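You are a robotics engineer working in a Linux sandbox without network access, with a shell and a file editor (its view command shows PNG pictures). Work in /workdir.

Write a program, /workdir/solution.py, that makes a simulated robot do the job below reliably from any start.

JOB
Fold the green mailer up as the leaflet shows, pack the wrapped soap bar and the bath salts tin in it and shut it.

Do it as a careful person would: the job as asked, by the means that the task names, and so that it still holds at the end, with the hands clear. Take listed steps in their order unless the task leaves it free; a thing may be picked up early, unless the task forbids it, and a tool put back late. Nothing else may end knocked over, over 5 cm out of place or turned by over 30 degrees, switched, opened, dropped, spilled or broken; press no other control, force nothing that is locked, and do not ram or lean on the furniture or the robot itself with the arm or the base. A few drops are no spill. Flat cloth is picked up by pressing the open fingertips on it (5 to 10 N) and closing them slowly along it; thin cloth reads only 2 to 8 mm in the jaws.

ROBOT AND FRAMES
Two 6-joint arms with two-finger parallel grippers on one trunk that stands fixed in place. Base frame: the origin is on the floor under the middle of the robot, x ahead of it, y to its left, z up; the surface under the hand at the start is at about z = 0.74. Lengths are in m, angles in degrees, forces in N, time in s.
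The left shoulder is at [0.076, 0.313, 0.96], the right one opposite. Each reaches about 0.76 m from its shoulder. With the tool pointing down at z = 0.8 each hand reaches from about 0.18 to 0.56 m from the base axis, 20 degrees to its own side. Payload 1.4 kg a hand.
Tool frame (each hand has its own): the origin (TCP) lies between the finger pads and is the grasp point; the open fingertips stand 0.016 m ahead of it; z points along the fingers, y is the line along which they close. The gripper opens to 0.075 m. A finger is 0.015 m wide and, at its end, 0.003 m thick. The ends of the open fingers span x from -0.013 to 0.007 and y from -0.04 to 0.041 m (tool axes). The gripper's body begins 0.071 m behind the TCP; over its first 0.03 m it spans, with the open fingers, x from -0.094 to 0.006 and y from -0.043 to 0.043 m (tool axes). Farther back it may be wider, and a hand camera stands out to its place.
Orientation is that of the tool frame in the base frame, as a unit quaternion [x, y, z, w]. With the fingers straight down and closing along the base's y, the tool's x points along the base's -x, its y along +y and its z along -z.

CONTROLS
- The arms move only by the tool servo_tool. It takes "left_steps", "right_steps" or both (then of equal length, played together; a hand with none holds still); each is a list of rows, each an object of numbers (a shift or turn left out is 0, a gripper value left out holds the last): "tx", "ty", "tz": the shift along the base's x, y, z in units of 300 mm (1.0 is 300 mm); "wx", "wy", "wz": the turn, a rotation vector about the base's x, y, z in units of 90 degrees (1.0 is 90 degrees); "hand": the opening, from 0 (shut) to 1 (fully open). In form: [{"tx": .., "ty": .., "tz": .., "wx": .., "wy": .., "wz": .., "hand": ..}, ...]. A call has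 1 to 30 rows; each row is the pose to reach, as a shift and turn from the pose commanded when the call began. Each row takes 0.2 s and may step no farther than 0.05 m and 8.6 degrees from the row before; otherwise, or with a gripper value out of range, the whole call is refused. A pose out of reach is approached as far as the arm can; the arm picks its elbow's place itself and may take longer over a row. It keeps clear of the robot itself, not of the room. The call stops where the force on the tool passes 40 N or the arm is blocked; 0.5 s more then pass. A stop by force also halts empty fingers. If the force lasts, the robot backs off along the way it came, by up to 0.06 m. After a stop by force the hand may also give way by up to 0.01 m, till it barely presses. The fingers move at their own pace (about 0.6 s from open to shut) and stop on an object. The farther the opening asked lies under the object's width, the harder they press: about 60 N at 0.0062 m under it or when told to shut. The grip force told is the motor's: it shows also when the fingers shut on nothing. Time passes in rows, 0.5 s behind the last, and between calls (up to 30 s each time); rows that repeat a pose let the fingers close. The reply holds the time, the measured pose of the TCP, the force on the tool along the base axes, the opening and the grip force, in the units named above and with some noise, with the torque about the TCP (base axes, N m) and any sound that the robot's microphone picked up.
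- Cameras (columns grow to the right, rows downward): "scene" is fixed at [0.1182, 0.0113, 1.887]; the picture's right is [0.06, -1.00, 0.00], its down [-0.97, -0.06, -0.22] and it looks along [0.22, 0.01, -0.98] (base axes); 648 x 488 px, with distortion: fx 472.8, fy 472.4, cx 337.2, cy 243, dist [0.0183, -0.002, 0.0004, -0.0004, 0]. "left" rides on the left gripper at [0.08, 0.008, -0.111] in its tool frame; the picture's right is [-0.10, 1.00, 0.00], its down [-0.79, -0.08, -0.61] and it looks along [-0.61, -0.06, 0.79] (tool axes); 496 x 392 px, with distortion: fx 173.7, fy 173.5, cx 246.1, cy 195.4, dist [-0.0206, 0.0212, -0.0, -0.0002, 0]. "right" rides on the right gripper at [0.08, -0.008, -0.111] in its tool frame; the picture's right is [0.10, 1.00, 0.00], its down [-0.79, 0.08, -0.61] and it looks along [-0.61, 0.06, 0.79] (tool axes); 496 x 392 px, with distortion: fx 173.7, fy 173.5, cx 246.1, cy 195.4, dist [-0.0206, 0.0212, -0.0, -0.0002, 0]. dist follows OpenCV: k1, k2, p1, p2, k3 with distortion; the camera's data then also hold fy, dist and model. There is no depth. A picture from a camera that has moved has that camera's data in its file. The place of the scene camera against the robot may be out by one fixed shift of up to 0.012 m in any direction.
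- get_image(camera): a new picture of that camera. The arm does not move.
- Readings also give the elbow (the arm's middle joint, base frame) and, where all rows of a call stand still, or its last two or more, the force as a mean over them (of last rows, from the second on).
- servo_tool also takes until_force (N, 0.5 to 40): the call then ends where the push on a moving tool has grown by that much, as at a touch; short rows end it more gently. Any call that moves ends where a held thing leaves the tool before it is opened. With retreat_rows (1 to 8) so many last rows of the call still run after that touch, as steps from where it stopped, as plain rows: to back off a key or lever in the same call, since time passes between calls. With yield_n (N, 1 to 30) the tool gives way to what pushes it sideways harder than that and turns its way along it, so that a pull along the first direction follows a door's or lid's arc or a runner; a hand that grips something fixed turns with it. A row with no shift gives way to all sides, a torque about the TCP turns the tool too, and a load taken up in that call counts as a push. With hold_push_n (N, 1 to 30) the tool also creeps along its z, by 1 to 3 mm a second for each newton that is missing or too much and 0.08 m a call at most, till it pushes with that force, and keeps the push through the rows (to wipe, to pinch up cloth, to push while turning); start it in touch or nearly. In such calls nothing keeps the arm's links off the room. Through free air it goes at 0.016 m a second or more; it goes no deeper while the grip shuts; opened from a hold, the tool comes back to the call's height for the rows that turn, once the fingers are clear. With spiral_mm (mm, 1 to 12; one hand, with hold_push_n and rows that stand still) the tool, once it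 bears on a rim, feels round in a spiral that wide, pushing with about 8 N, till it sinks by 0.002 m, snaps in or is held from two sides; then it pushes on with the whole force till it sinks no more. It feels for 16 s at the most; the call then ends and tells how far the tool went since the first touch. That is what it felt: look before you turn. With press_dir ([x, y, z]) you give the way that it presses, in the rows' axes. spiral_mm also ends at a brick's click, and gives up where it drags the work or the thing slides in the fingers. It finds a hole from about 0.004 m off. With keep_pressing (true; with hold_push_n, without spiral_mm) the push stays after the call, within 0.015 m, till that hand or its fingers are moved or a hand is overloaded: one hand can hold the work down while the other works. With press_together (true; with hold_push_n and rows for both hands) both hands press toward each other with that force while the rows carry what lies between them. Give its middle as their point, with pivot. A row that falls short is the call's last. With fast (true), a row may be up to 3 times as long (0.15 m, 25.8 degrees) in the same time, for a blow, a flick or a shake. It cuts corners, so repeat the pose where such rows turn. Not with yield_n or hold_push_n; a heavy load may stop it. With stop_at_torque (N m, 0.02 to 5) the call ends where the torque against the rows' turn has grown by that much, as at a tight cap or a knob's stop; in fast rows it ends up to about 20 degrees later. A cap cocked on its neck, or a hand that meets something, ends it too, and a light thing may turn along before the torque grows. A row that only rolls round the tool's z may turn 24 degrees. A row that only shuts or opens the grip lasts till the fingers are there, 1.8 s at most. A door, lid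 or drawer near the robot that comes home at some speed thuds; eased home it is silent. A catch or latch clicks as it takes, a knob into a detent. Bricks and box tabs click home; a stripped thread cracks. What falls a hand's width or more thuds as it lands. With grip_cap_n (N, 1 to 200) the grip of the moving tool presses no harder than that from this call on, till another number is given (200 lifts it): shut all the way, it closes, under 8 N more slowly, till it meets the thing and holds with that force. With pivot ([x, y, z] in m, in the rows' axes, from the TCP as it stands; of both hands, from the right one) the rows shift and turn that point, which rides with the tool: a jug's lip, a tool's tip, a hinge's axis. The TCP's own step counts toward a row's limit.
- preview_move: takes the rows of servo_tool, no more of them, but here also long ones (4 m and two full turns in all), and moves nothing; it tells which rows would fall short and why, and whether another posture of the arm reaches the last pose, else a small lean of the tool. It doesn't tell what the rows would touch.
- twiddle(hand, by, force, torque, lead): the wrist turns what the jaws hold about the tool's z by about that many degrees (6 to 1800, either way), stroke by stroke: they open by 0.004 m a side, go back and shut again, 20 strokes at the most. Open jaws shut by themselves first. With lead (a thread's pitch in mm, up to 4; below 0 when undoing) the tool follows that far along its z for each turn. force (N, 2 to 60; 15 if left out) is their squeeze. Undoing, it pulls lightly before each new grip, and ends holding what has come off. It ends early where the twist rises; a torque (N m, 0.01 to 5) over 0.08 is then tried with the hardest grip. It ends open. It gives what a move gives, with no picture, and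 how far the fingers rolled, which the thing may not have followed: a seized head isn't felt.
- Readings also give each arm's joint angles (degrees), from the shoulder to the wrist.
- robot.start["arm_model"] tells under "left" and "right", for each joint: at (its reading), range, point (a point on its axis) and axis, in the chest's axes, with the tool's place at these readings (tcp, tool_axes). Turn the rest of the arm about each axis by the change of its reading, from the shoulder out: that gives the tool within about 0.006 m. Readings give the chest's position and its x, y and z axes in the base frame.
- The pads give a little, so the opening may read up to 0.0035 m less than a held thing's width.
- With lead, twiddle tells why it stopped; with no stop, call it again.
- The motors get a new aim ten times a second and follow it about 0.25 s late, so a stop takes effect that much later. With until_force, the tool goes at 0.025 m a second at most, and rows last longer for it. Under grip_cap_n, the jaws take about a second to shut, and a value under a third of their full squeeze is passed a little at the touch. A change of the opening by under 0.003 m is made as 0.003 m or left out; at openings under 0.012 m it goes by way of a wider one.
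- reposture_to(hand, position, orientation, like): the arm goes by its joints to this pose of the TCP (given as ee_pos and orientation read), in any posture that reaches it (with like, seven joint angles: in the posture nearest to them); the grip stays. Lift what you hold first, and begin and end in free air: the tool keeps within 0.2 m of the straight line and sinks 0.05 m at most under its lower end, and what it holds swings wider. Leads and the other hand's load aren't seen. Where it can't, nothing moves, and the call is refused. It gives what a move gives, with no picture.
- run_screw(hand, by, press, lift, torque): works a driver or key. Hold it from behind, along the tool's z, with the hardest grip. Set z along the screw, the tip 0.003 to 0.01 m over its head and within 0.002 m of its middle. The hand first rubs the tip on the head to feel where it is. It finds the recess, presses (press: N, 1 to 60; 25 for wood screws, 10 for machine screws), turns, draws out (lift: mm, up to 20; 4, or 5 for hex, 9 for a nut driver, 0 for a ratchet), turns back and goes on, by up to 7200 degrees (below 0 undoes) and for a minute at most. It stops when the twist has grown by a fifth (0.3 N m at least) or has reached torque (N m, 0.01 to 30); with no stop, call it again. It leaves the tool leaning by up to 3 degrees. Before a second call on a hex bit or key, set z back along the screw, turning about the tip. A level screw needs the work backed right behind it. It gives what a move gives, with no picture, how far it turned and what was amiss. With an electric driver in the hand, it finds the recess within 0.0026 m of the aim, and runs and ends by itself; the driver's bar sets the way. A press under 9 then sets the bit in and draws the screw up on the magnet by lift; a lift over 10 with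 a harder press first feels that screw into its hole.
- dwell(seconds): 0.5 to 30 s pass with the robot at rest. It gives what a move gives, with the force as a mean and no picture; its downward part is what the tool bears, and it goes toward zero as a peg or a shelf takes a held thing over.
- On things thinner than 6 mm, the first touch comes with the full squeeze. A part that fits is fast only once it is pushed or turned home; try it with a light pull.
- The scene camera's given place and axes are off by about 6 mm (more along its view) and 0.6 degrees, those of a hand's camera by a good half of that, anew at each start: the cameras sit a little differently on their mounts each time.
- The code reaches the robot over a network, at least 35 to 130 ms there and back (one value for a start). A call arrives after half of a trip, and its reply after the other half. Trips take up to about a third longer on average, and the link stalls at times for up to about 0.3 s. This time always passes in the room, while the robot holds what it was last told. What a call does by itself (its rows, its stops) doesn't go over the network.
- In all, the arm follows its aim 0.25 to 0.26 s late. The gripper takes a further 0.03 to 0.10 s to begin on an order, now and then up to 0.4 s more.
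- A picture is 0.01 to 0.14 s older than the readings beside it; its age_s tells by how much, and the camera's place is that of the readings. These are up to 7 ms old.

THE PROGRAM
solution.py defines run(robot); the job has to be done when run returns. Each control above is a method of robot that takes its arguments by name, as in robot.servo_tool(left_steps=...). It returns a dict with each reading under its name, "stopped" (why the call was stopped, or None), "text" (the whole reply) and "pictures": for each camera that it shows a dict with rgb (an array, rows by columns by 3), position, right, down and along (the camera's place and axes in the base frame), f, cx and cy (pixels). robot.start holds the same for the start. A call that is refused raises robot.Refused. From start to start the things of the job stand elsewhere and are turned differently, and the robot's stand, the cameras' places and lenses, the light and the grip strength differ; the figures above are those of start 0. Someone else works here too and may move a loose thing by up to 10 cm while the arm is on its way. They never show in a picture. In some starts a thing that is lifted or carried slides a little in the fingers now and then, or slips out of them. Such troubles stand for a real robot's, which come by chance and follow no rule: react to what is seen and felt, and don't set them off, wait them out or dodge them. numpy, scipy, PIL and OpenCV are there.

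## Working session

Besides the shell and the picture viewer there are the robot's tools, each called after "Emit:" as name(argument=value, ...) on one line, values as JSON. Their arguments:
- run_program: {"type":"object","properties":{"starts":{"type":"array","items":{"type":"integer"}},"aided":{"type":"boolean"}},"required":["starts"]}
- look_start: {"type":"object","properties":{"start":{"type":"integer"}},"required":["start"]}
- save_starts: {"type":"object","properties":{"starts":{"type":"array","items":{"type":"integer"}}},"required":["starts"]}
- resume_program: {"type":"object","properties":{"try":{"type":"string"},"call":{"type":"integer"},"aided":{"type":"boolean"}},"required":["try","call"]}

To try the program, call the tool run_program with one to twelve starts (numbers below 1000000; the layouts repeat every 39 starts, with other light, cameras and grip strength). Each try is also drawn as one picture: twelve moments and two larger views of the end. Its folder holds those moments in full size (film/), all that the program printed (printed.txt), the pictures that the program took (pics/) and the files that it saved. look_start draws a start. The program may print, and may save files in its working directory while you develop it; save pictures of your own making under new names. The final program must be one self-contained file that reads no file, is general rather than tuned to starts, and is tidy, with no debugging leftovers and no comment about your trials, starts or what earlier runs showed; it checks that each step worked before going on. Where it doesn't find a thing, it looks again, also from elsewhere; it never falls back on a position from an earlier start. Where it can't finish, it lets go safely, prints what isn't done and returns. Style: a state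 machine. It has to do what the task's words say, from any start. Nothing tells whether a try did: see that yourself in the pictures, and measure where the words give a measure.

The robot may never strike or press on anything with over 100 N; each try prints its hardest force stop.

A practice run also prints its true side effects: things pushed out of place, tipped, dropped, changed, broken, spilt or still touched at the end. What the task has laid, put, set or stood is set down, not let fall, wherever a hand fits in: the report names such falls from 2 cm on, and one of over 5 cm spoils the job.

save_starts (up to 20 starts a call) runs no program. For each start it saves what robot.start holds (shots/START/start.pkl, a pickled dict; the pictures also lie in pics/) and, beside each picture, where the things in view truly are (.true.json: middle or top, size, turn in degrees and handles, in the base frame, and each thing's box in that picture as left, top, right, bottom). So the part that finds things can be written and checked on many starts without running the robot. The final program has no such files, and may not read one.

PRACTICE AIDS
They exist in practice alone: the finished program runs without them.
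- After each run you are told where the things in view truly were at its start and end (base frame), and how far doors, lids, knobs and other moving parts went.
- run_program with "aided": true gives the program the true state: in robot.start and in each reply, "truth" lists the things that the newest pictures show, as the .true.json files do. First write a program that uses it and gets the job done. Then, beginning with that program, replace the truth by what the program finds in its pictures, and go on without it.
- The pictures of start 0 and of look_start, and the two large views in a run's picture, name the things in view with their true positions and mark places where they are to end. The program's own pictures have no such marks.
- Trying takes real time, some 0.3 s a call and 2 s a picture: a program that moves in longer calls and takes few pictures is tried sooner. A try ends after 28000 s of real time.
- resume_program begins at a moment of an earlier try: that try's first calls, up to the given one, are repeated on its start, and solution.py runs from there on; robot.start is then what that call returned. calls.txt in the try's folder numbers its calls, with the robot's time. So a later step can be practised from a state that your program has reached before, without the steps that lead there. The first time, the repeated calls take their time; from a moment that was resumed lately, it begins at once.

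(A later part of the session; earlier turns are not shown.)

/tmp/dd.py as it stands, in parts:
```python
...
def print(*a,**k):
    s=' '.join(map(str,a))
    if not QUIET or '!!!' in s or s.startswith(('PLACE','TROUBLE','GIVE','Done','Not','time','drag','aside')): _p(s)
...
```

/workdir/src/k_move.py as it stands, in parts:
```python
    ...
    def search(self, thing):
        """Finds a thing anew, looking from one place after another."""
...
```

Emit:
run_program(starts=[8,0,2,4,6,12], aided=true)

```text
start 8: the program ran to its end; ended at 1030 s after 604 calls; force stops 0; side effects: none; picture: runs/105_start8/film.png
truly, at the start (base frame, m): green mailer middle [0.437, -0.01, 0.741], turned -93.0 degrees; wrapped soap bar middle [0.572, 0.149, 0.749], turned -123.0 degrees; green mailer inside top [0.441, -0.011, 0.742], turned -93.0 degrees; bath salts tin middle [0.582, -0.338, 0.749], turned 94.0 degrees; green mailer left inner wall middle [0.447, 0.178, 0.741], turned to 0.0 degrees (shut 90.0, open 0.0); green mailer left wall top middle [0.445, 0.145, 0.741], turned to 0.0 degrees (shut 90.0, open 0.0); green mailer right inner wall middle [0.428, -0.198, 0.741], turned to 0.0 degrees (shut 90.0, open 0.0); green mailer left front ear middle [0.358, 0.107, 0.741], turned to -0.0 degrees (shut 90.0, open 0.0); green mailer left outer wall middle [0.443, 0.111, 0.741], turned to -0.0 degrees (shut 90.0, open 0.0); green mailer right wall top middle [0.43, -0.165, 0.741], turned to 0.0 degrees (shut 90.0, open 0.0)
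truly, at the end (base frame, m): green mailer middle [0.388, -0.108, 0.741], turned -96.0 degrees; wrapped soap bar middle [0.493, 0.475, 0.749], turned -174.0 degrees; green mailer inside top [0.392, -0.109, 0.742], turned -96.0 degrees; bath salts tin middle [0.383, -0.459, 0.749], turned 120.0 degrees; green mailer right inner wall middle [0.374, -0.238, 0.794], turned to 71.0 degrees (shut 90.0, open 0.0); green mailer right lid wing middle [0.484, -0.226, 0.844], turned to 0.2 degrees (shut 90.0, open 0.0); green mailer right wall top middle [0.372, -0.256, 0.769], turned to 34.9 degrees (shut 90.0, open 0.0); green mailer right front ear middle [0.342, -0.194, 0.774], turned to 86.0 degrees (shut 90.0, open 0.0); green mailer right outer wall middle [0.375, -0.227, 0.754], turned to 24.3 degrees (shut 90.0, open 0.0); green mailer right back ear middle [0.418, -0.202, 0.776], turned to 88.2 degrees (shut 90.0, open 0.0); green mailer lid middle [0.496, -0.121, 0.843], turned to -25.0 degrees (shut 90.0, open 0.0); green mailer tuck flap middle [0.549, -0.127, 0.906], turned to 0.0 degrees (shut 90.0, open 0.0); green mailer front wall middle [0.327, -0.102, 0.771], turned to 79.9 degrees (shut 90.0, open 0.0); green mailer back wall middle [0.452, -0.116, 0.771], turned to 74.7 degrees (shut 90.0, open 0.0); green mailer left lid wing middle [0.499, -0.018, 0.851], turned to 28.6 degrees (shut 90.0, open 0.0); green mailer left front ear middle [0.361, -0.006, 0.774], turned to 65.8 degrees (shut 90.0, open 0.0)
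truly, parts that move: green mailer left inner wall turns from 90 (shut) to 0 (open) degrees: 0 at the start, 0 to 108.6 on the way, 55.1 at the end; green mailer left wall top turns from 90 (shut) to 0 (open) degrees: 0 at the start, -0.1 to 44.9 on the way, 28.3 at the end; green mailer right inner wall turns from 90 (shut) to 0 (open) degrees: 0 at the start, 0 to 120.9 on the way, 71 at the end; green mailer left front ear turns from 90 (shut) to 0 (open) degrees: -0 at the start, -27.7 to 154.3 on the way, 65.8 at the end; green mailer left outer wall turns from 90 (shut) to 0 (open) degrees: -0 at the start, -0 to 90.4 on the way, 26.2 at the end; green mailer right wall top turns from 90 (shut) to 0 (open) degrees: 0 at the start, -0.1 to 68.3 on the way, 34.9 at the end; green mailer right front ear turns from 90 (shut) to 0 (open) degrees: -0 at the start, -27.7 to 157.2 on the way, 86 at the end; green mailer right outer wall turns from 90 (shut) to 0 (open) degrees: -0 at the start, -0 to 90.4 on the way, 24.3 at the end
Not done: roll the left wall in, fold the tuck flap, fold the left wing, fold the right wing, pack the soap, pack the tin, crease the lid, shut the lid (it did not work in several tries).

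start 0: the program ran to its end; ended at 445 s after 263 calls; force stops 0; side effects: none; picture: runs/105_start0/film.png
truly, at the start (base frame, m): green mailer middle [0.327, 0.065, 0.741], turned -111.0 degrees; wrapped soap bar middle [0.525, 0.264, 0.749], turned 61.0 degrees; green mailer inside top [0.33, 0.063, 0.742], turned -111.0 degrees; bath salts tin middle [0.477, -0.225, 0.749], turned -148.0 degrees; green mailer right outer wall middle [0.284, -0.049, 0.741], turned to -0.0 degrees (shut 90.0, open 0.0); green mailer right wall top middle [0.272, -0.081, 0.741], turned to 0.0 degrees (shut 90.0, open 0.0); green mailer right inner wall middle [0.26, -0.111, 0.741], turned to 0.0 degrees (shut 90.0, open 0.0); green mailer right front ear middle [0.207, -0.011, 0.741], turned to -0.0 degrees (shut 90.0, open 0.0); green mailer right back ear middle [0.367, -0.071, 0.741], turned to 0.0 degrees (shut 90.0, open 0.0); green mailer front wall middle [0.245, 0.095, 0.741], turned to 0.0 degrees (shut 90.0, open 0.0); green mailer back wall middle [0.408, 0.034, 0.741], turned to -0.0 degrees (shut 90.0, open 0.0); green mailer right lid wing middle [0.452, -0.096, 0.741], turned to 0.0 degrees (shut 90.0, open 0.0); green mailer lid middle [0.488, 0.004, 0.741], turned to -0.0 degrees (shut 90.0, open 0.0); green mailer left outer wall middle [0.37, 0.179, 0.741], turned to -0.0 degrees (shut 90.0, open 0.0); green mailer left front ear middle [0.287, 0.201, 0.741], turned to -0.0 degrees (shut 90.0, open 0.0); green mailer left back ear middle [0.446, 0.141, 0.741], turned to 0.0 degrees (shut 90.0, open 0.0)
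truly, at the end (base frame, m): green mailer middle [0.336, 0.072, 0.741], turned -83.0 degrees; wrapped soap bar middle [0.489, 0.475, 0.749], turned 6.0 degrees; green mailer inside top [0.34, 0.072, 0.742], turned -83.0 degrees; bath salts tin middle [0.361, -0.464, 0.749], turned -138.0 degrees; green mailer left inner wall middle [0.312, 0.258, 0.741], turned to 0.0 degrees (shut 90.0, open 0.0); green mailer left wall top middle [0.316, 0.226, 0.741], turned to -0.0 degrees (shut 90.0, open 0.0); green mailer left front ear middle [0.239, 0.173, 0.75], turned to -0.0 degrees (shut 90.0, open 0.0); green mailer left outer wall middle [0.321, 0.193, 0.741], turned to 0.0 degrees (shut 90.0, open 0.0); green mailer left back ear middle [0.407, 0.195, 0.741], turned to 0.0 degrees (shut 90.0, open 0.0); green mailer right inner wall middle [0.361, -0.115, 0.741], turned to 0.0 degrees (shut 90.0, open 0.0); green mailer right wall top middle [0.356, -0.082, 0.741], turned to -0.0 degrees (shut 90.0, open 0.0); green mailer left lid wing middle [0.495, 0.199, 0.741], turned to 0.0 degrees (shut 90.0, open 0.0); green mailer front wall middle [0.252, 0.061, 0.751], turned to 18.6 degrees (shut 90.0, open 0.0); green mailer right front ear middle [0.268, -0.051, 0.75], turned to -0.0 degrees (shut 90.0, open 0.0); green mailer right outer wall middle [0.352, -0.049, 0.741], turned to 0.0 degrees (shut 90.0, open 0.0); green mailer back wall middle [0.423, 0.083, 0.741], turned to -0.0 degrees (shut 90.0, open 0.0)
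truly, parts that move: green mailer right outer wall turns from 90 (shut) to 0 (open) degrees: -0 at the start, -0.1 to -0 on the way, 0 at the end; green mailer right wall top turns from 90 (shut) to 0 (open) degrees: 0 at the start, -0.1 to 0 on the way, -0 at the end; green mailer right inner wall turns from 90 (shut) to 0 (open) degrees: 0 at the start, 0 to 0.1 on the way, 0 at the end; green mailer right front ear turns from 90 (shut) to 0 (open) degrees: -0 at the start, -0 to -0 on the way, -0 at the end; green mailer right back ear turns from 90 (shut) to 0 (open) degrees: 0 at the start, 0 to 0.1 on the way, 0.1 at the end; green mailer front wall turns from 90 (shut) to 0 (open) degrees: 0 at the start, 0 to 45.7 on the way, 18.6 at the end; green mailer back wall turns from 90 (shut) to 0 (open) degrees: -0 at the start, -0 to -0 on the way, -0 at the end; green mailer right lid wing turns from 90 (shut) to 0 (open) degrees: 0 at the start, 0 to 0.3 on the way, 0.3 at the end
Not done: lift the lid's wing, fold the back wall up, fold the front wall up, fold the left ears in, fold the right ears in, stand the front wall upright, stand the back wall upright, lift the right flap, roll the right wall in, lift the left flap, roll the left wall in, fold the tuck flap, fold the left wing, fold the right wing, pack the soap, pack the tin, crease the lid, shut the lid (it did not work in several tries).

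start 2: the program ran to its end; ended at 909 s after 493 calls; force stops 0; side effects: none; picture: runs/105_start2/film.png
truly, at the start (base frame, m): green mailer middle [0.414, 0.029, 0.741], turned -89.0 degrees; wrapped soap bar middle [0.535, 0.315, 0.749], turned -58.0 degrees; green mailer inside top [0.418, 0.029, 0.742], turned -89.0 degrees; bath salts tin middle [0.626, -0.187, 0.749], turned 180.0 degrees; green mailer left inner wall middle [0.411, 0.217, 0.741], turned to 0.0 degrees (shut 90.0, open 0.0); green mailer right inner wall middle [0.416, -0.159, 0.741], turned to 0.0 degrees (shut 90.0, open 0.0); green mailer left wall top middle [0.412, 0.184, 0.741], turned to 0.0 degrees (shut 90.0, open 0.0); green mailer right wall top middle [0.416, -0.127, 0.741], turned to 0.0 degrees (shut 90.0, open 0.0)
truly, at the end (base frame, m): green mailer middle [0.373, 0.0, 0.741], turned -90.0 degrees; wrapped soap bar middle [0.521, 0.464, 0.749], turned 3.0 degrees; green mailer inside top [0.377, 0.0, 0.742], turned -90.0 degrees; bath salts tin middle [0.368, -0.471, 0.749], turned -171.0 degrees; green mailer left inner wall middle [0.374, 0.188, 0.741], turned to 0.0 degrees (shut 90.0, open 0.0); green mailer right inner wall middle [0.373, -0.146, 0.785], turned to 64.1 degrees (shut 90.0, open 0.0); green mailer right wall top middle [0.373, -0.154, 0.754], turned to 33.3 degrees (shut 90.0, open 0.0); green mailer left wall top middle [0.374, 0.155, 0.741], turned to -0.0 degrees (shut 90.0, open 0.0); green mailer right front ear middle [0.339, -0.098, 0.771], turned to 67.3 degrees (shut 90.0, open 0.0); green mailer left lid wing middle [0.465, 0.103, 0.853], turned to 24.2 degrees (shut 90.0, open 0.0); green mailer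 left front ear middle [0.341, 0.09, 0.771], turned to 86.0 degrees (shut 90.0, open 0.0); green mailer right outer wall middle [0.373, -0.122, 0.747], turned to 10.9 degrees (shut 90.0, open 0.0); green mailer left outer wall middle [0.374, 0.122, 0.741], turned to 0.0 degrees (shut 90.0, open 0.0); green mailer right lid wing middle [0.473, -0.106, 0.848], turned to 0.2 degrees (shut 90.0, open 0.0); green mailer left back ear middle [0.411, 0.092, 0.774], turned to 82.2 degrees (shut 90.0, open 0.0); green mailer right back ear middle [0.41, -0.09, 0.774], turned to 87.9 degrees (shut 90.0, open 0.0)
truly, parts that move: green mailer left inner wall turns from 90 (shut) to 0 (open) degrees: 0 at the start, 0 to 0.1 on the way, 0 at the end; green mailer right inner wall turns from 90 (shut) to 0 (open) degrees: 0 at the start, 0 to 117.2 on the way, 64.1 at the end; green mailer left wall top turns from 90 (shut) to 0 (open) degrees: 0 at the start, -0.1 to 0 on the way, -0 at the end; green mailer right wall top turns from 90 (shut) to 0 (open) degrees: 0 at the start, -0.1 to 70.2 on the way, 33.3 at the end; green mailer left front ear turns from 90 (shut) to 0 (open) degrees: -0 at the start, -50.6 to 153.8 on the way, 86 at the end; green mailer left outer wall turns from 90 (shut) to 0 (open) degrees: -0 at the start, -0 to 0.1 on the way, 0 at the end; green mailer right front ear turns from 90 (shut) to 0 (open) degrees: -0 at the start, -50.6 to 161.6 on the way, 67.3 at the end; green mailer right outer wall turns from 90 (shut) to 0 (open) degrees: -0 at the start, -0 to 90.3 on the way, 10.9 at the end
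Not done: roll the right wall in, stand the front wall upright, stand the back wall upright, lift the left flap, roll the left wall in, fold the tuck flap, fold the left wing, fold the right wing, pack the soap, pack the tin, crease the lid, shut the lid (it did not work in several tries).

start 4: the program ran to its end; ended at 567 s after 332 calls; force stops 0; side effects: none; picture: runs/105_start4/film.png
truly, at the start (base frame, m): green mailer middle [0.322, -0.005, 0.741], turned -114.0 degrees; wrapped soap bar middle [0.584, 0.132, 0.749], turned 160.0 degrees; green mailer inside top [0.326, -0.006, 0.742], turned -114.0 degrees; bath salts tin middle [0.369, -0.355, 0.749], turned 149.0 degrees; green mailer right back ear middle [0.354, -0.143, 0.741], turned to 0.0 degrees (shut 90.0, open 0.0); green mailer right lid wing middle [0.438, -0.173, 0.741], turned to 0.0 degrees (shut 90.0, open 0.0); green mailer right wall top middle [0.259, -0.146, 0.741], turned to 0.0 degrees (shut 90.0, open 0.0); green mailer right outer wall middle [0.272, -0.116, 0.741], turned to -0.0 degrees (shut 90.0, open 0.0); green mailer right inner wall middle [0.245, -0.176, 0.741], turned to 0.0 degrees (shut 90.0, open 0.0); green mailer back wall middle [0.402, -0.041, 0.741], turned to -0.0 degrees (shut 90.0, open 0.0); green mailer lid middle [0.48, -0.076, 0.741], turned to -0.0 degrees (shut 90.0, open 0.0); green mailer right front ear middle [0.198, -0.073, 0.741], turned to -0.0 degrees (shut 90.0, open 0.0); green mailer tuck flap middle [0.555, -0.11, 0.741], turned to -0.0 degrees (shut 90.0, open 0.0); green mailer front wall middle [0.244, 0.031, 0.741], turned to 0.0 degrees (shut 90.0, open 0.0); green mailer left back ear middle [0.447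, 0.063, 0.741], turned to 0.0 degrees (shut 90.0, open 0.0); green mailer left lid wing middle [0.525, 0.02, 0.741], turned to 0.0 degrees (shut 90.0, open 0.0)
truly, at the end (base frame, m): green mailer middle [0.385, 0.001, 0.741], turned -87.0 degrees; wrapped soap bar middle [0.5, 0.471, 0.749], turned -175.0 degrees; green mailer inside top [0.389, 0.002, 0.742], turned -87.0 degrees; bath salts tin middle [0.379, -0.457, 0.749], turned -180.0 degrees; green mailer left inner wall middle [0.375, 0.189, 0.741], turned to 0.1 degrees (shut 90.0, open 0.0); green mailer right inner wall middle [0.395, -0.186, 0.741], turned to 0.0 degrees (shut 90.0, open 0.0); green mailer left wall top middle [0.376, 0.157, 0.741], turned to -0.1 degrees (shut 90.0, open 0.0); green mailer right wall top middle [0.393, -0.154, 0.741], turned to -0.0 degrees (shut 90.0, open 0.0); green mailer right front ear middle [0.307, -0.116, 0.749], turned to 0.9 degrees (shut 90.0, open 0.0); green mailer left front ear middle [0.295, 0.11, 0.749], turned to 1.1 degrees (shut 90.0, open 0.0); green mailer left outer wall middle [0.378, 0.123, 0.741], turned to 0.0 degrees (shut 90.0, open 0.0); green mailer right outer wall middle [0.392, -0.12, 0.741], turned to 0.0 degrees (shut 90.0, open 0.0); green mailer left lid wing middle [0.486, 0.107, 0.849], turned to 41.4 degrees (shut 90.0, open 0.0); green mailer left back ear middle [0.45, 0.118, 0.766], turned to 1.1 degrees (shut 90.0, open 0.0); green mailer right back ear middle [0.463, -0.108, 0.765], turned to -1.1 degrees (shut 90.0, open 0.0); green mailer right lid wing middle [0.51, -0.098, 0.84], turned to 0.2 degrees (shut 90.0, open 0.0)
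truly, parts that move: green mailer right back ear turns from 90 (shut) to 0 (open) degrees: 0 at the start, -1.1 to 0.1 on the way, -1.1 at the end; green mailer right lid wing turns from 90 (shut) to 0 (open) degrees: 0 at the start, 0 to 0.2 on the way, 0.2 at the end; green mailer right wall top turns from 90 (shut) to 0 (open) degrees: 0 at the start, -0.2 to 0.8 on the way, -0 at the end; green mailer right outer wall turns from 90 (shut) to 0 (open) degrees: -0 at the start, -0 to 0.4 on the way, 0 at the end; green mailer right inner wall turns from 90 (shut) to 0 (open) degrees: 0 at the start, -0.1 to 0.2 on the way, 0 at the end; green mailer back wall turns from 90 (shut) to 0 (open) degrees: -0 at the start, -0 to 115.5 on the way, 56.8 at the end; green mailer lid turns from 90 (shut) to 0 (open) degrees: -0 at the start, -0.6 to 19.6 on the way, 0.9 at the end; green mailer right front ear turns from 90 (shut) to 0 (open) degrees: -0 at the start, -0 to 1 on the way, 0.9 at the end
Not done: fold the back wall up, fold the front wall up, fold the left ears in, fold the right ears in, stand the front wall upright, stand the back wall upright, lift the right flap, roll the right wall in, lift the left flap, roll the left wall in, fold the tuck flap, fold the left wing, fold the right wing, pack the soap, pack the tin, crease the lid, shut the lid (it did not work in several tries).

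start 6: the program ran to its end; ended at 790 s after 444 calls; force stops 0; side effects: none; picture: runs/105_start6/film.png
truly, at the start (base frame, m): green mailer middle [0.448, -0.031, 0.741], turned -109.0 degrees; wrapped soap bar middle [0.534, 0.195, 0.75], turned -87.0 degrees; green mailer inside top [0.452, -0.032, 0.742], turned -109.0 degrees; bath salts tin middle [0.418, -0.371, 0.749], turned 61.0 degrees; green mailer right inner wall middle [0.388, -0.209, 0.741], turned to 0.0 degrees (shut 90.0, open 0.0); green mailer left inner wall middle [0.509, 0.147, 0.741], turned to -0.0 degrees (shut 90.0, open 0.0); green mailer right wall top middle [0.399, -0.178, 0.741], turned to 0.0 degrees (shut 90.0, open 0.0); green mailer left front ear middle [0.404, 0.104, 0.741], turned to -0.0 degrees (shut 90.0, open 0.0); pen pot middle [0.76, 0.5, 0.789], turned -90.0 degrees
truly, at the end (base frame, m): green mailer middle [0.373, 0.001, 0.741], turned -90.0 degrees; wrapped soap bar middle [0.514, 0.465, 0.749], turned 5.0 degrees; green mailer inside top [0.377, 0.001, 0.742], turned -90.0 degrees; bath salts tin middle [0.371, -0.469, 0.749], turned 92.0 degrees; green mailer left inner wall middle [0.372, 0.189, 0.741], turned to 0.1 degrees (shut 90.0, open 0.0); green mailer right inner wall middle [0.373, -0.141, 0.789], turned to 67.3 degrees (shut 90.0, open 0.0); green mailer right wall top middle [0.373, -0.151, 0.759], turned to 30.3 degrees (shut 90.0, open 0.0); green mailer left wall top middle [0.372, 0.156, 0.741], turned to -0.0 degrees (shut 90.0, open 0.0); green mailer left lid wing middle [0.464, 0.105, 0.853], turned to 24.6 degrees (shut 90.0, open 0.0); green mailer left front ear middle [0.34, 0.092, 0.771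], turned to 83.6 degrees (shut 90.0, open 0.0); green mailer right front ear middle [0.34, -0.092, 0.771], turned to 79.4 degrees (shut 90.0, open 0.0); green mailer left outer wall middle [0.372, 0.123, 0.741], turned to 0.0 degrees (shut 90.0, open 0.0); green mailer right outer wall middle [0.373, -0.12, 0.749], turned to 15.4 degrees (shut 90.0, open 0.0); green mailer right lid wing middle [0.472, -0.105, 0.848], turned to 0.2 degrees (shut 90.0, open 0.0); green mailer left back ear middle [0.409, 0.092, 0.774], turned to 83.5 degrees (shut 90.0, open 0.0); green mailer right back ear middle [0.41, -0.088, 0.774], turned to 87.8 degrees (shut 90.0, open 0.0)
truly, parts that move: green mailer right inner wall turns from 90 (shut) to 0 (open) degrees: 0 at the start, 0 to 124.5 on the way, 67.3 at the end; green mailer left inner wall turns from 90 (shut) to 0 (open) degrees: -0 at the start, -0 to 0.1 on the way, 0.1 at the end; green mailer right wall top turns from 90 (shut) to 0 (open) degrees: 0 at the start, -0.1 to 65.1 on the way, 30.3 at the end; green mailer left front ear turns from 90 (shut) to 0 (open) degrees: -0 at the start, -37.7 to 157.8 on the way, 83.6 at the end; green mailer right outer wall turns from 90 (shut) to 0 (open) degrees: -0 at the start, -0.1 to 90.4 on the way, 15.4 at the end; green mailer right front ear turns from 90 (shut) to 0 (open) degrees: -0 at the start, -37.7 to 165.8 on the way, 79.4 at the end; green mailer right back ear turns from 90 (shut) to 0 (open) degrees: 0 at the start, -7.3 to 153.7 on the way, 87.8 at the end; green mailer left wall top turns from 90 (shut) to 0 (open) degrees: -0 at the start, -0.1 to -0 on the way, -0 at the end
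Not done: roll the right wall in, stand the front wall upright, stand the back wall upright, lift the left flap, roll the left wall in, fold the tuck flap, fold the left wing, fold the right wing, pack the soap, pack the tin, crease the lid, shut the lid (it did not work in several tries).

start 12: the program ran to its end; ended at 571 s after 319 calls; force stops 0; side effects: none; picture: runs/105_start12/film.png
truly, at the start (base frame, m): green mailer middle [0.404, -0.074, 0.741], turned -128.0 degrees; wrapped soap bar middle [0.568, 0.067, 0.751], turned 30.0 degrees; green mailer inside top [0.407, -0.077, 0.742], turned -128.0 degrees; bath salts tin middle [0.5, -0.297, 0.751], turned -143.0 degrees; green mailer right inner wall middle [0.288, -0.223, 0.741], turned to -0.0 degrees (shut 90.0, open 0.0); green mailer right lid wing middle [0.476, -0.264, 0.741], turned to -0.0 degrees (shut 90.0, open 0.0); green mailer right wall top middle [0.308, -0.197, 0.741], turned to -0.0 degrees (shut 90.0, open 0.0); green mailer right back ear middle [0.402, -0.216, 0.741], turned to 0.0 degrees (shut 90.0, open 0.0); leaflet middle [0.69, -0.486, 0.873], turned -102.0 degrees; green mailer right outer wall middle [0.329, -0.17, 0.741], turned to -0.0 degrees (shut 90.0, open 0.0)
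truly, at the end (base frame, m): green mailer middle [0.337, 0.017, 0.741], turned -94.0 degrees; wrapped soap bar middle [0.493, 0.472, 0.749], turned 6.0 degrees; green mailer inside top [0.341, 0.016, 0.742], turned -94.0 degrees; bath salts tin middle [0.383, -0.468, 0.749], turned -123.0 degrees; green mailer left inner wall middle [0.349, 0.204, 0.741], turned to 0.0 degrees (shut 90.0, open 0.0); green mailer right lid wing middle [0.451, -0.097, 0.84], turned to 0.2 degrees (shut 90.0, open 0.0); green mailer left wall top middle [0.347, 0.171, 0.741], turned to -0.0 degrees (shut 90.0, open 0.0); green mailer left front ear middle [0.26, 0.135, 0.75], turned to 1.0 degrees (shut 90.0, open 0.0); green mailer right inner wall middle [0.324, -0.171, 0.741], turned to -0.0 degrees (shut 90.0, open 0.0); green mailer left outer wall middle [0.345, 0.138, 0.741], turned to 0.0 degrees (shut 90.0, open 0.0); green mailer right wall top middle [0.327, -0.138, 0.741], turned to 0.4 degrees (shut 90.0, open 0.0); green mailer left lid wing middle [0.453, 0.111, 0.847], turned to 34.3 degrees (shut 90.0, open 0.0); green mailer right back ear middle [0.402, -0.101, 0.765], turned to -1.3 degrees (shut 90.0, open 0.0); green mailer left back ear middle [0.416, 0.125, 0.766], turned to 0.3 degrees (shut 90.0, open 0.0); green mailer right outer wall middle [0.329, -0.105, 0.741], turned to 0.0 degrees (shut 90.0, open 0.0); green mailer tuck flap middle [0.502, 0.006, 0.908], turned to -1.3 degrees (shut 90.0, open 0.0)
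truly, parts that move: green mailer right inner wall turns from 90 (shut) to 0 (open) degrees: -0 at the start, -0 to 0.1 on the way, -0 at the end; green mailer right lid wing turns from 90 (shut) to 0 (open) degrees: -0 at the start, -0 to 0.2 on the way, 0.2 at the end; green mailer right wall top turns from 90 (shut) to 0 (open) degrees: -0 at the start, -0.1 to 0.4 on the way, 0.4 at the end; green mailer right back ear turns from 90 (shut) to 0 (open) degrees: 0 at the start, -1.4 to 0.1 on the way, -1.3 at the end; green mailer right outer wall turns from 90 (shut) to 0 (open) degrees: -0 at the start, -0 to 0.2 on the way, 0 at the end; green mailer right front ear turns from 90 (shut) to 0 (open) degrees: -0 at the start, -0 to 1.1 on the way, 1 at the end; green mailer back wall turns from 90 (shut) to 0 (open) degrees: 0 at the start, -0.1 to 112.4 on the way, 56.2 at the end; green mailer lid turns from 90 (shut) to 0 (open) degrees: -0 at the start, -2.9 to 22.2 on the way, 0.8 at the end
Not done: fold the back wall up, fold the front wall up, fold the left ears in, fold the right ears in, stand the front wall upright, stand the back wall upright, lift the right flap, roll the right wall in, lift the left flap, roll the left wall in, fold the tuck flap, fold the left wing, fold the right wing, pack the soap, pack the tin, crease the lid, shut the lid (it did not work in several tries).
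```

```bash
cd /workdir; cat lg; for s in 0 ; do echo == $s; cut -c1-220 runs/105_start$s/log.txt | grep -v "^   \[" | tail -60; done
```

```text
#!/bin/bash
# lg [width] [drop-regex] [start]: logs of the last run(s)
for d in $(ls -d /workdir/runs/* | grep "$(ls -d /workdir/runs/* | tail -1 | sed 's/_start.*//')" | grep "start${3:-.*}$"); do echo "== $d"; cat $d/log.txt | grep -v "stops so far\|^calibrated\|^ \[\|^ *-\?[0-9]\|^search\|^blank" | sed -E "s/ (${2:-zzz})=[-0-9]+//g; s/\(the readings are from.*//" | cut -c1-${1:-200}; done
== 0
[100]   . tipped M [0.364, 0.007, 0.741] yaw -88.0 tilt 0 front=46
[108] SEE 0.95 0.5s at [0.374 0.004] -88.4 off [-0.3 -0.1 -0.1] err [ 1.7  0.9 -0.1] tilt 0 front*=19(+0)
PLACE [0.344 0.075 0.741] -82 1 1 room 10 here -90 gap 0.079
[117] SEE 0.96 0.3s at [0.353 0.063] -84.3 off [  9.3 -11.7  -2.3] err [ 2.   1.7 -0.1] tilt 0 front=19(-0)
[124] SEE 0.96 0.2s at [0.348 0.07 ] -82.9 off [ 3.5 -5.1 -0.9] err [ 1.2  2.3 -0.3] tilt 0 front=19(-0)
[128] SEE 0.96 0.2s at [0.348 0.069] -82.8 off [ 0.  -0.7  0.1] err [ 1.2  1.6 -0.3] tilt 0 front=19(+0)
STEP lift the lid's wing 1
SAVED call 128 t=198.8 
[132] SEE 0.77 0.2s at [0.348 0.069] -82.9 off [ 0.3 -0.1 -0. ] err [ 1.5  1.5 -0.3] tilt 0 front=19
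      lift 4.6 [-17.5  11.1   7. ]
[143] SEE 0.95 0.6s at [0.348 0.07 ] -82.9 off [ 0.4  0.7 -0. ] err [ 2.   1.2 -0.5] tilt 0 front=19 wingL*=-0(-0)
STEP lift the lid's wing 2
SAVED call 143 t=223.8 
      lift 4.0 [-2.6  6.5  7. ]
      rolled [-23.9  11.6]
[155] SEE 0.92 0.7s at [0.348 0.07 ] -82.9 off [-0.   0.1  0. ] err [ 1.9  1.3 -0.5] tilt 0 front=19 wingL*=0(-0)
STEP lift the lid's wing 3
SAVED call 155 t=245.9 
      lift 5.2 [-3.1  7.   7. ]
      rolled [-30.8  13.2]
[167] SEE 0.92 0.4s at [0.348 0.07 ] -82.8 off [0.1 0.  0. ] err [ 2.1  1.3 -0.5] tilt 0 front=19 wingL*=-0(-0)
STEP lift the lid's wing 4
SAVED call 167 t=268.1 
      lift 3.5 [-3.2  5.6  7. ]
      rolled [-20.7  11. ]
[179] SEE 0.94 0.6s at [0.348 0.07 ] -82.9 off [ 0.   0.2 -0. ] err [ 2.1  1.5 -0.5] tilt 0 front=19 wingL*=0(-0)
STEP lift the lid's wing 5
SAVED call 179 t=290.1 
      lift 4.8 [-2.8  7.5  7. ]
      rolled [-27.   11.8]
[191] SEE 0.94 0.7s at [0.348 0.07 ] -82.8 off [ 0.  -0.1  0. ] err [ 2.1  1.4 -0.5] tilt 0 front=19 wingL*=-0(-0)
STEP lift the lid's wing 6
SAVED call 191 t=312.4 
      lift 5.8 [-3.3 10.8  7. ]
      rolled [-32.9  15.6]
[203] SEE 0.95 0.6s at [0.348 0.07 ] -82.9 off [-0.1  0.2 -0. ] err [ 2.   1.6 -0.5] tilt 0 front=19 wingL*=-0(-0)
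STEP lift the lid's wing 7
SAVED call 203 t=334.6 
      lift 3.0 [-7.2 10.4  7. ]
      rolled [-17.7  12.2]
[215] SEE 0.95 0.6s at [0.349 0.07 ] -82.8 off [ 0.2 -0.2  0. ] err [ 2.2  1.4 -0.4] tilt 0 front=19 wingL*=0(-0)
STEP lift the lid's wing 8
SAVED call 215 t=356.6 
      lift 4.6 [-1.9  6.8  7. ]
      rolled [-3.7 10.8]
[221]   . tipped M [0.338, 0.072, 0.741] yaw -82.0 tilt 0 
[229] SEE 0.95 0.6s at [0.349 0.07 ] -82.8 off [ 0.3 -0.1 -0. ] err [ 2.4  1.3 -0.5] tilt 0 front=19 wingL*=-0(-0)
STEP lift the lid's wing 9
SAVED call 229 t=381.1 
      lift 4.0 [-2.7  5.7  7. ]
      rolled [-24.5  12.1]
[241] SEE 0.94 0.6s at [0.349 0.07 ] -82.8 off [-0.1  0.3  0. ] err [ 2.4  1.6 -0.4] tilt 0 front=19 wingL*=0(-0)
STEP lift the lid's wing 10
SAVED call 241 t=403.1 
      lift 5.2 [-1.7  7.4  7. ]
      rolled [-4.7 12.3]
[247]   . tipped M [0.338, 0.072, 0.741] yaw -82.0 tilt 0 
[255] SEE 0.94 0.6s at [0.349 0.07 ] -82.8 off [0.1 0.1 0. ] err [ 2.4  1.6 -0.4] tilt 0 front=19 wingL*=0(+0)
GIVE UP it did not work in several tries
SAVED call 263 t=444.7 end
```

```bash
cd /workdir && for s in 8 2 6 4 12; do echo == $s; grep -E "^STEP|TROUBLE|PLACE" runs/105_start$s/log.txt | cut -c1-90 | awk '{printf "%s | ", $0}' | sed 's/STEP //g'; echo; done
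```

```text
== 8
PLACE [0.38  0.    0.741] -86 0 0 room 26 here 30 gap 0.064 | lift the front wall 1 | lift the front wall 2 | PLACE [0.344 0.05  0.741] -82 1 1 room 10 here -90 gap 0.077 | lift the lid's wing 1 | lift the lid's wing 2 | lift the lid's wing 3 | lift the lid's wing 4 | lift the lid's wing 5 | lift the lid's wing 6 | lift the lid's wing 7 | lift the lid's wing 8 | fold the back wall up 1 | PLACE [0.38  0.    0.741] -86 8 8 room 14 here -1 gap 0.051 | fold the front wall up 1 | fold the left ears in 1 | fold the left ears in 1 | fold the right ears in 1 | fold the right ears in 1 | stand the front wall upright 1 | stand the back wall upright 1 | lift the right flap 1 | lift the right flap 2 | roll the right wall in 1 | roll the right wall in 2 | lift the left flap 1 | lift the left flap 2 | lift the left flap 3 | lift the left flap 4 | roll the left wall in 1 | TROUBLE a move was stopped: stopped in row 5 (left hand): the held thing left the tool; th | roll the left wall in 2 | roll the left wall in 3 | TROUBLE a move was stopped: out of reach | 
== 2
PLACE [0.38  0.    0.741] -86 0 0 room 13 here 19 gap 0.043 | lift the front wall 1 | lift the front wall 2 | lift the front wall 3 | lift the front wall 4 | lift the front wall 5 | lift the front wall 6 | PLACE [0.344 0.025 0.741] -82 1 1 room 10 here -90 gap 0.044 | lift the lid's wing 1 | lift the lid's wing 2 | lift the lid's wing 3 | lift the lid's wing 4 | fold the back wall up 1 | PLACE [0.38  0.    0.741] -86 8 8 room 14 here -2 gap 0.034 | fold the front wall up 1 | fold the left ears in 1 | fold the left ears in 1 | fold the right ears in 1 | fold the right ears in 1 | stand the front wall upright 1 | stand the back wall upright 1 | lift the right flap 1 | lift the right flap 2 | roll the right wall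 in 1 | roll the right wall in 2 | roll the right wall in 3 | 
== 6
PLACE [0.38  0.    0.741] -86 0 0 room 33 here 17 gap 0.096 | lift the front wall 1 | lift the front wall 2 | PLACE [0.344 0.025 0.741] -82 1 1 room 10 here -90 gap 0.06 | lift the lid's wing 1 | lift the lid's wing 2 | fold the back wall up 1 | PLACE [0.38  0.    0.741] -86 8 8 room 13 here 1 gap 0.035 | fold the front wall up 1 | fold the left ears in 1 | fold the left ears in 1 | fold the right ears in 1 | fold the right ears in 1 | stand the front wall upright 1 | stand the back wall upright 1 | lift the right flap 1 | lift the right flap 2 | roll the right wall in 1 | roll the right wall in 2 | roll the right wall in 3 | 
== 4
PLACE [0.38  0.    0.741] -86 0 0 room 33 here -3 gap 0.106 | lift the front wall 1 | lift the front wall 2 | lift the front wall 3 | lift the front wall 4 | lift the front wall 5 | PLACE [0.344 0.025 0.741] -82 1 1 room 9 here -90 gap 0.051 | lift the lid's wing 1 | lift the lid's wing 2 | lift the lid's wing 3 | fold the back wall up 1 | TROUBLE a move was stopped: stopped in row 7 (left hand): the held thing left the tool; th | fold the back wall up 2 | PLACE [0.38  0.    0.741] -86 0 0 room 12 here -8 gap 0.073 | TROUBLE a move was stopped: out of reach | PLACE [0.38  0.    0.741] -86 0 0 room 12 here -90 gap 0.041 | fold the back wall up 3 | 
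== 12
PLACE [0.38  0.    0.741] -86 0 0 room 33 here -90 gap 0.15 | lift the front wall 1 | lift the front wall 2 | lift the front wall 3 | PLACE [0.344 0.025 0.741] -82 1 1 room 10 here -90 gap 0.06 | lift the lid's wing 1 | lift the lid's wing 2 | lift the lid's wing 3 | lift the lid's wing 4 | lift the lid's wing 5 | lift the lid's wing 6 | lift the lid's wing 7 | lift the lid's wing 8 | fold the back wall up 1 | TROUBLE a move was stopped: stopped in row 7 (left hand): the held thing left the tool; th | fold the back wall up 2 | fold the back wall up 3 | 
```

```bash
cd /workdir && for s in 8 2 6 4 12; do echo == $s; python3 - $s <<'EOF'
import sys,re
L=open(f'/workdir/runs/105_start{sys.argv[1]}/log.txt').read().split('STEP ')
for b in L:
    if b.startswith('lift'):
        ls=b.split('\n'); out=ls[0][9:]
        for l in ls:
            if 'lift ' in l[:12] and l.startswith('  '): out+=' '+l.strip()[5:]
            if 'rolled' in l: out+=' r'+l.strip()[6:]
            if 'tipped' in l: out+=' T '+' '.join(re.findall(r'(?:wing|inner|top|front)[LR]?=[-\d]+',l))
        see=[l for l in ls if 'SEE' in l and '*' in l]
        if see: out+=' => '+' '.join(re.findall(r'\w+\*=[-\d]+',see[0]))+' '+re.search(r'off \[.*?\]',see[0])[0]+re.search(r'err \[.*?\]',see[0]+' err []')[0]
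        print(re.sub(' +',' ',out))
EOF
done
```

```text
== 8
front wall 1 4.6 [-7.4 5.9 7. ] r [-33.8 15.7] => front*=-0 off [ 0.3 0. -0. ]err [ 1.9 0.6 -0.2]
front wall 2 4.0 [-1.8 4.7 7. ] r [-0.3 5.4] T front=42 => front*=17 off [-1.1 -0.5 -0.1]err [ 0.9 0.1 -0.4]
lid's wing 1 4.6 [-2.9 7.3 7. ] r [-29.8 16.2] => wingL*=0 off [0.3 0. 0. ]err [ 1.1 -0.1 0.4]
lid's wing 2 4.0 [-3.1 7.2 7. ] r [-26. 14.2] => wingL*=0 off [-0.2 0.2 -0. ]err [0.9 0.1 0.4]
lid's wing 3 5.2 [-2.9 6.7 7. ] r [-33.4 15.8] => wingL*=0 off [ 0.3 -0.1 0. ]err [ 1.2 -0.1 0.4]
lid's wing 4 3.5 [-3.2 7.5 7. ] r [-22.9 14.1] => wingL*=0 off [ 0. 0.1 -0. ]err [ 1.2 -0. 0.4]
lid's wing 5 4.8 [-2.9 8. 7. ] r [-31.8 17. ] => wingL*=0 off [ 0. -0.1 -0. ]err [ 1.2 -0.1 0.4]
lid's wing 6 5.8 [-2.7 6.3 9.4] r [-37. 20.5] => wingL*=0 off [ 0.2 0.1 -0. ]err [ 1.4 -0. 0.4]
lid's wing 7 3.0 [-1.7 4.5 7. ] r [-20.4 13.8] => wingL*=2 off [0.1 0.1 0. ]err [1.5 0.1 0.4]
lid's wing 8 4.6 [-4.2 11.5 9.5] r [-4.4 14.7] T wingL=68 => wingL*=35 off [ 0.1 -0.2 0.1]err [ 1.5 -0.1 0.5]
right flap 1 4.6 [-11.8 7.5 7. ] => topR*=-2 innerR*=2 off [ 0.2 -0.1 -0.1]err [ 0.9 1.4 -0.1]
right flap 2 4.0 [-2. 7.1 7. ] r [-0.2 7.5] T front=89 topR=21 innerR=36 => topR*=1 innerR*=20 off [ 0. 0.1 -0. ]err [ 1. 1.5 -0.1]
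left flap 1 4.6 [-1.4 6.9 7. ] r [-4. 11.2] T front=87 topR=35 innerR=72 => topL*=-8 innerL*=7 off [-1.4 0.1 0.4]err [4.6 0.8 0.8]
left flap 2 4.0 [-0.5 5.1 7. ] r [-3.3 10.6] T front=87 topR=35 innerR=72 => topL*=-10 innerL*=12 off [1.4 0. 0.1]err [6. 0.8 0.9]
left flap 3 5.2 [-19.5 9.3 7. ] => topL*=-2 innerL*=6 off [-0.4 -0. 0. ]err [5.5 0.8 0.9]
left flap 4 3.5 [-1.2 9. 7. ] r [-1. 10.2] T front=87 topR=35 innerR=72 topL=33 innerL=23 => topL*=12 innerL*=9 off [-0.4 -0.5 0. ]err [5.1 0.3 0.9]
== 2
front wall 1 4.6 [-31. 23.1 13.9] => front*=-0 off [-0.1 0.6 0. ]err [ 1.5 0.4 -0.3]
front wall 2 4.0 [-14. 8.5 7. ] => front*=1 off [-0.1 0.3 -0. ]err [ 1.4 0.7 -0.3]
front wall 3 5.2 [-34.5 22.4 13.7] => front*=1 off [ 0. -0.2 0. ]err [ 1.4 0.5 -0.3]
front wall 4 3.5 [-25.6 18.3 11.8] => front*=1 off [ 0. 0. -0.]err [ 1.4 0.5 -0.3]
front wall 5 4.8 [-1.4 4.7 11.8] r [-38.9 23.5] => front*=1 off [0.2 0.1 0. ]err [ 1.6 0.6 -0.3]
front wall 6 5.8 [-2.7 4.5 10.2] r [-1.3 7.4] T front=40 => front*=16 off [ 0.1 -0.1 -0.3]err [1.7 0.5 0.4]
lid's wing 1 4.6 [-10.5 8. 7. ] => wingL*=-0 off [-0.5 0.3 -0. ]err [ 1.4 -0.3 -0.3]
lid's wing 2 4.0 [-2.4 7. 7. ] r [-8.6 10.9] T => wingL*=-1 off [0.7 0.1 0.1]err [ 2. -0.2 -0.3]
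lid's wing 3 5.2 [-4.1 14.2 11.7] r [-35. 18.4] => wingL*=2 off [-0.3 0.1 -0. ]err [ 1.7 -0.1 -0.3]
lid's wing 4 3.5 [-2.9 7. 7. ] r [-2.6 9.9] T wingL=68 => wingL*=35 off [ 0. -0.2 -0. ]err [ 1.8 -0.2 -0.3]
right flap 1 4.6 [-2.2 7.4 7. ] r [-23. 11.6] => topR*=1 innerR*=2 off [-0.2 -0.6 -0.1]err [ 1.3 0.2 -0.1]
right flap 2 4.0 [-1.8 4.7 7. ] r [-0. 7.5] T front=92 topR=36 innerR=24 => topR*=1 innerR*=23 off [-0.1 -0.2 -0. ]err [ 1.2 -0.9 -0.1]
== 6
front wall 1 4.6 [-2.4 5. 9.1] r [-33.7 16.9] => front*=1 off [ 0.2 0.1 -0. ]err [ 1.3 -0.3 0.1]
front wall 2 4.0 [-2.1 6.8 8.2] r [-0.3 5.4] T front=42 => front*=17 off [-0.5 -0. -0.1]err [ 0.7 -0.4 -0. ]
lid's wing 1 4.6 [-2.7 8.9 7. ] r [-30.1 14.5] => wingL*=0 off [-0.4 0.3 -0. ]err [ 0.7 -0.8 -0.6]
lid's wing 2 4.0 [-2.6 5.8 7. ] r [-0.8 8.1] T wingL=69 => wingL*=35 off [0.2 0.1 0.1]err [ 0.9 -0.7 -0.6]
right flap 1 4.6 [-0.6 7.6 7. ] r [-24.2 11.5] => topR*=3 innerR*=-1 off [-0.1 -0.1 -0.1]err [ 1.1 1. -0.5]
right flap 2 4.0 [-1.6 7.5 7. ] r [-0.8 7.9] T front=91 topR=21 innerR=38 => topR*=7 innerR*=14 off [ 0. 0.1 -0. ]err [ 1.2 1. -0.5]
== 4
front wall 1 4.6 [-15. 8.7 7. ] => front*=-2 off [ 0.9 0.4 -0.2]err [2.2 1.5 0.5]
front wall 2 4.0 [-15.3 9.7 7. ] => front*=-2 off [ 0.1 -0. -0. ]err [2.3 1.4 0.5]
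front wall 3 5.2 [-1.4 5.3 7. ] r [-38.8 17.7] => front*=-1 off [ 0.5 -0.4 -0.9]err [ 0.8 1. -0.3]
front wall 4 3.5 [-9.9 6.9 7. ] r [-26.5 13.8] => front*=0 off [0.2 0.1 0. ]err [ 1. 1.1 -0.3]
front wall 5 4.8 [-2. 5.2 7. ] r [-4.3 6.1] T front=40 => front*=15 off [ 1.6 -0.2 -1.5]err [0.6 0.9 0.2]
lid's wing 1 4.6 [-3.1 8. 7. ] r [-28.2 13.3] => wingL*=-0 off [0.9 0.2 0. ]err [1.2 0.7 0.2]
lid's wing 2 4.0 [-2.5 5.8 7. ] r [-24.1 15.6] => wingL*=1 off [-0.1 -0.1 0. ]err [1.1 0.7 0.2]
lid's wing 3 5.2 [-4.8 14.4 7. ] r [-1.3 7.3] T wingL=66 => wingL*=33 off [0.2 0.3 0. ]err [1.3 0.9 0.2]
== 12
front wall 1 4.6 [-2. 4.7 7.9] r [-33.4 15.4] => front*=0 off [ 0.1 -0.1 -0. ]err [ 2.4 -1.1 -0.3]
front wall 2 4.0 [-17.3 11.1 9.3] => front*=0 off [0.2 0.1 0. ]err [ 2.7 -0.9 -0.3]
front wall 3 5.2 [-2.4 4.8 8.6] r [-0.3 6.9] T front=43 => front*=18 off [-0.7 -0.2 -0.2]err [ 2. -1.1 -0.5]
lid's wing 1 4.6 [-2.8 7.9 7. ] r [-28.6 12.1] => wingL*=-0 off [0. 0.3 0. ]err [ 1.2 -1.3 0.2]
lid's wing 2 4.0 [-3.2 9.5 9. ] r [-25.9 16.8] => wingL*=-0 off [ 0.1 -0. -0. ]err [ 1.4 -1.4 0.2]
lid's wing 3 5.2 [-3.4 7.2 7. ] r [-31.6 15.2] => wingL*=-0 off [ 0.1 -0.1 -0. ]err [ 1.5 -1.4 0.2]
lid's wing 4 3.5 [-12.1 15.2 7. ] => wingL*=-0 off [ 0.3 -0.3 0. ]err [ 1.8 -1.7 0.3]
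lid's wing 5 4.8 [-3.1 8. 7.9] r [-30.4 16. ] => wingL*=-0 off [-0.1 0.4 -0.1]err [ 1.7 -1.3 0.2]
lid's wing 6 5.8 [-3.5 10.1 7. ] r [-36.3 16.5] => wingL*=-0 off [ 0.1 0.2 -0. ]err [ 1.9 -1.1 0.2]
lid's wing 7 3.0 [-2.7 5.5 7. ] r [-18.5 10.6] => wingL*=0 off [-0.1 -0.2 0. ]err [ 1.7 -1.3 0.2]
lid's wing 8 4.6 [-3. 6.9 9.8] r [-1.7 9.9] T wingL=70 => wingL*=36 off [0.3 0.1 0.1]err [ 2. -1.2 0.3]
```

```bash
cd /workdir && ls -t exp | head -20 | tr '\n' ' '; echo; for f in exp/e7[2-9].py exp/e8*.py; do echo "--- $f: $(grep -o 'squeeze=[a-zA-Z0-9.]*' $f | sort | uniq -c | tr '\n' ' ')"; done; cat exp/e85.py; grep -l "squeeze=[1-9][,)]" exp/*.py | tr '\n' ' '
```

```text
dev.py e85.py e84.py e83.py e82.py e81.py e80.py e79.py e78.py e77.py e76.py e75.py e74.py ops.py e73.py e72.py e71.py all.py e70.py t1.py 
--- exp/e72.py: 
--- exp/e73.py: 
--- exp/e74.py: 
--- exp/e75.py: 
--- exp/e76.py: 
--- exp/e77.py:       1 squeeze=40       1 squeeze=cap 
--- exp/e78.py: 
--- exp/e79.py: 
--- exp/e8.py: 
--- exp/e80.py: 
--- exp/e81.py: 
--- exp/e82.py: 
--- exp/e83.py: 
--- exp/e84.py: 
--- exp/e85.py: 
def probe(self,tag,s,panel,edge,lever,names,roll=(-8,22),F=6,F2=4,tilt=7,rise=5.5,end=13,tw=(3,8)):
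    box = self.box; out = box.way(0,-1) if panel=='front' else box.way(s,0); name=HAND[s]; other=HAND[-s]; opening=0.066
    start=box.at(s*edge[0],edge[1],0,panel)*(1,1,0)+(TABLE+0.002)*UP
    def axes(along,t): return self.axes(s,(along,tilt,90+t) if panel=='front' else (tilt,along,t))
    y=np.sign(axes(0,0)[:,1]@out)*opening*500; corners=[mm(-7,y,0),mm(6,y,0)]
    B,A=sorted(corners,key=lambda c:(axes(roll[1],0)@c)[2])
    sg=np.sign((axes(0,5)@(A-B))@out)
    def key(h,along,t, F=0, gap=0, down=0.0, speed=0.04, wait=0,up=0):
        R=axes(along,sg*t)
        return Key(start+(h/1000+up)*UP + out * (gap-lever+np.sqrt(lever**2-h*h)) / 1000-R@A, R, opening, -F * out - down * UP, wait, speed)
    def loc():
        p=self.rig.tip(name); f=(p(A)-start)*1000
        return np.array([f@out,f[2]+2,f@np.cross(UP,out)])
    def th():
        self.rig.look(name); T=self.rig.robot.fresh
        if names[0] not in T: self.rig.look(other); T=self.rig.robot.fresh
        return [T[n]['now'] for n in names if n in T]
    pk=self.rig.keys[other]; txt=''; h=0
    def pin(F): return Key(pk.pose.t,pk.pose.R,push=pk.push+0.7*F*out)
    def rec(c):
        d=loc()-c; return f' | {d[0]:.0f} {d[1]:.0f} {d[2]:.1f}'
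    a=(0,roll[0],-tw[0])
    try:
        self.go(s,[key(*a,0,9,up=0.04,speed=None),key(*a,0,9,up=0.01,speed=0.1),key(*a,0,8),key(*a,0,8,3)])
        self.rig.move(**{name:[key(*a,F*.3,0,3),key(*a,F*.7,0,3),key(*a,F,0,3,wait=2),key(*a,F,0,0.8,wait=1)],other:[pin(f*F) for f in (0,.4,1,1)]}); c=loc(); txt=str(np.round(c,1))
        want=rise; rise+=2
        for _ in range(3):
            self.go(s,key(rise,roll[0],-tw[0],F)); got=loc()[1]-c[1]
            if got>want-0.7: break
            rise+=want-got
        txt+=rec(c)
        self.go(s,[key(rise,roll[1],-tw[0],F)]); txt+=rec(c)
        self.go(s,[key(rise,roll[1],tw[1],F)]); txt+=rec(c)+f' th {th()}'
        h=lever*sin(end)+2
        self.rig.move(**{name:[key(x,roll[1],tw[1],f) for x,f in zip(np.linspace(rise,h,4),(F,F2,F2,F2))],other:[pin(F),pin(F2)]}); txt+=rec(c)
        txt+=f' th {th()}'
    except Trouble as t: txt+=str(t)
    try:
        self.rig.move(**{name:[key(h,roll[1],tw[1],speed=0.1),key(h,roll[1],tw[1],0,14,up=0.008,speed=0.1),key(h,roll[1],tw[1],0,14,up=0.03,speed=0.1)],other:pin(0)})
    except Trouble as t: txt+=str(t)
    note('>',HAND[s],panel,roll,F,tag,txt)
    self.rig.look('scene'); self.box=Mailer(self.shift@true_pose(self),self.box.angles)
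def main(job):
    PINS['front']=(14,44,(50,-4,50),22)
    for s in (LEFT,RIGHT):
        job.pin(-s,'front')
        job.go(s,job.key(s,55,-130,70,(15,-10,90)))
        for roll,F,tw in (((-3,18),6,(3,8)),((-3,18),5,(5,8)),((-3,18),6,(6,8)),((-3,18),5,(3,8))):
            probe(job,tw,s,'front',(55,-117.6),61.6,('front',),roll,F,3.5,tilt=6,tw=tw,rise=5)
        job.go(s,job.ready(s))
    for s in (LEFT,RIGHT):
        job.pin(-s,'flap'); L=LETTER[s]
        for roll,end in (((8,-20),20),((-4,20),20),((-4,20),50)):
            probe(job,'',s,'inner'+L,(217,-24),62,('inner'+L,'top'+L),roll,6,3,rise=7,end=end,tw=(4,8))
        job.go(s,job.ready(s))
exp/e61.py 
```

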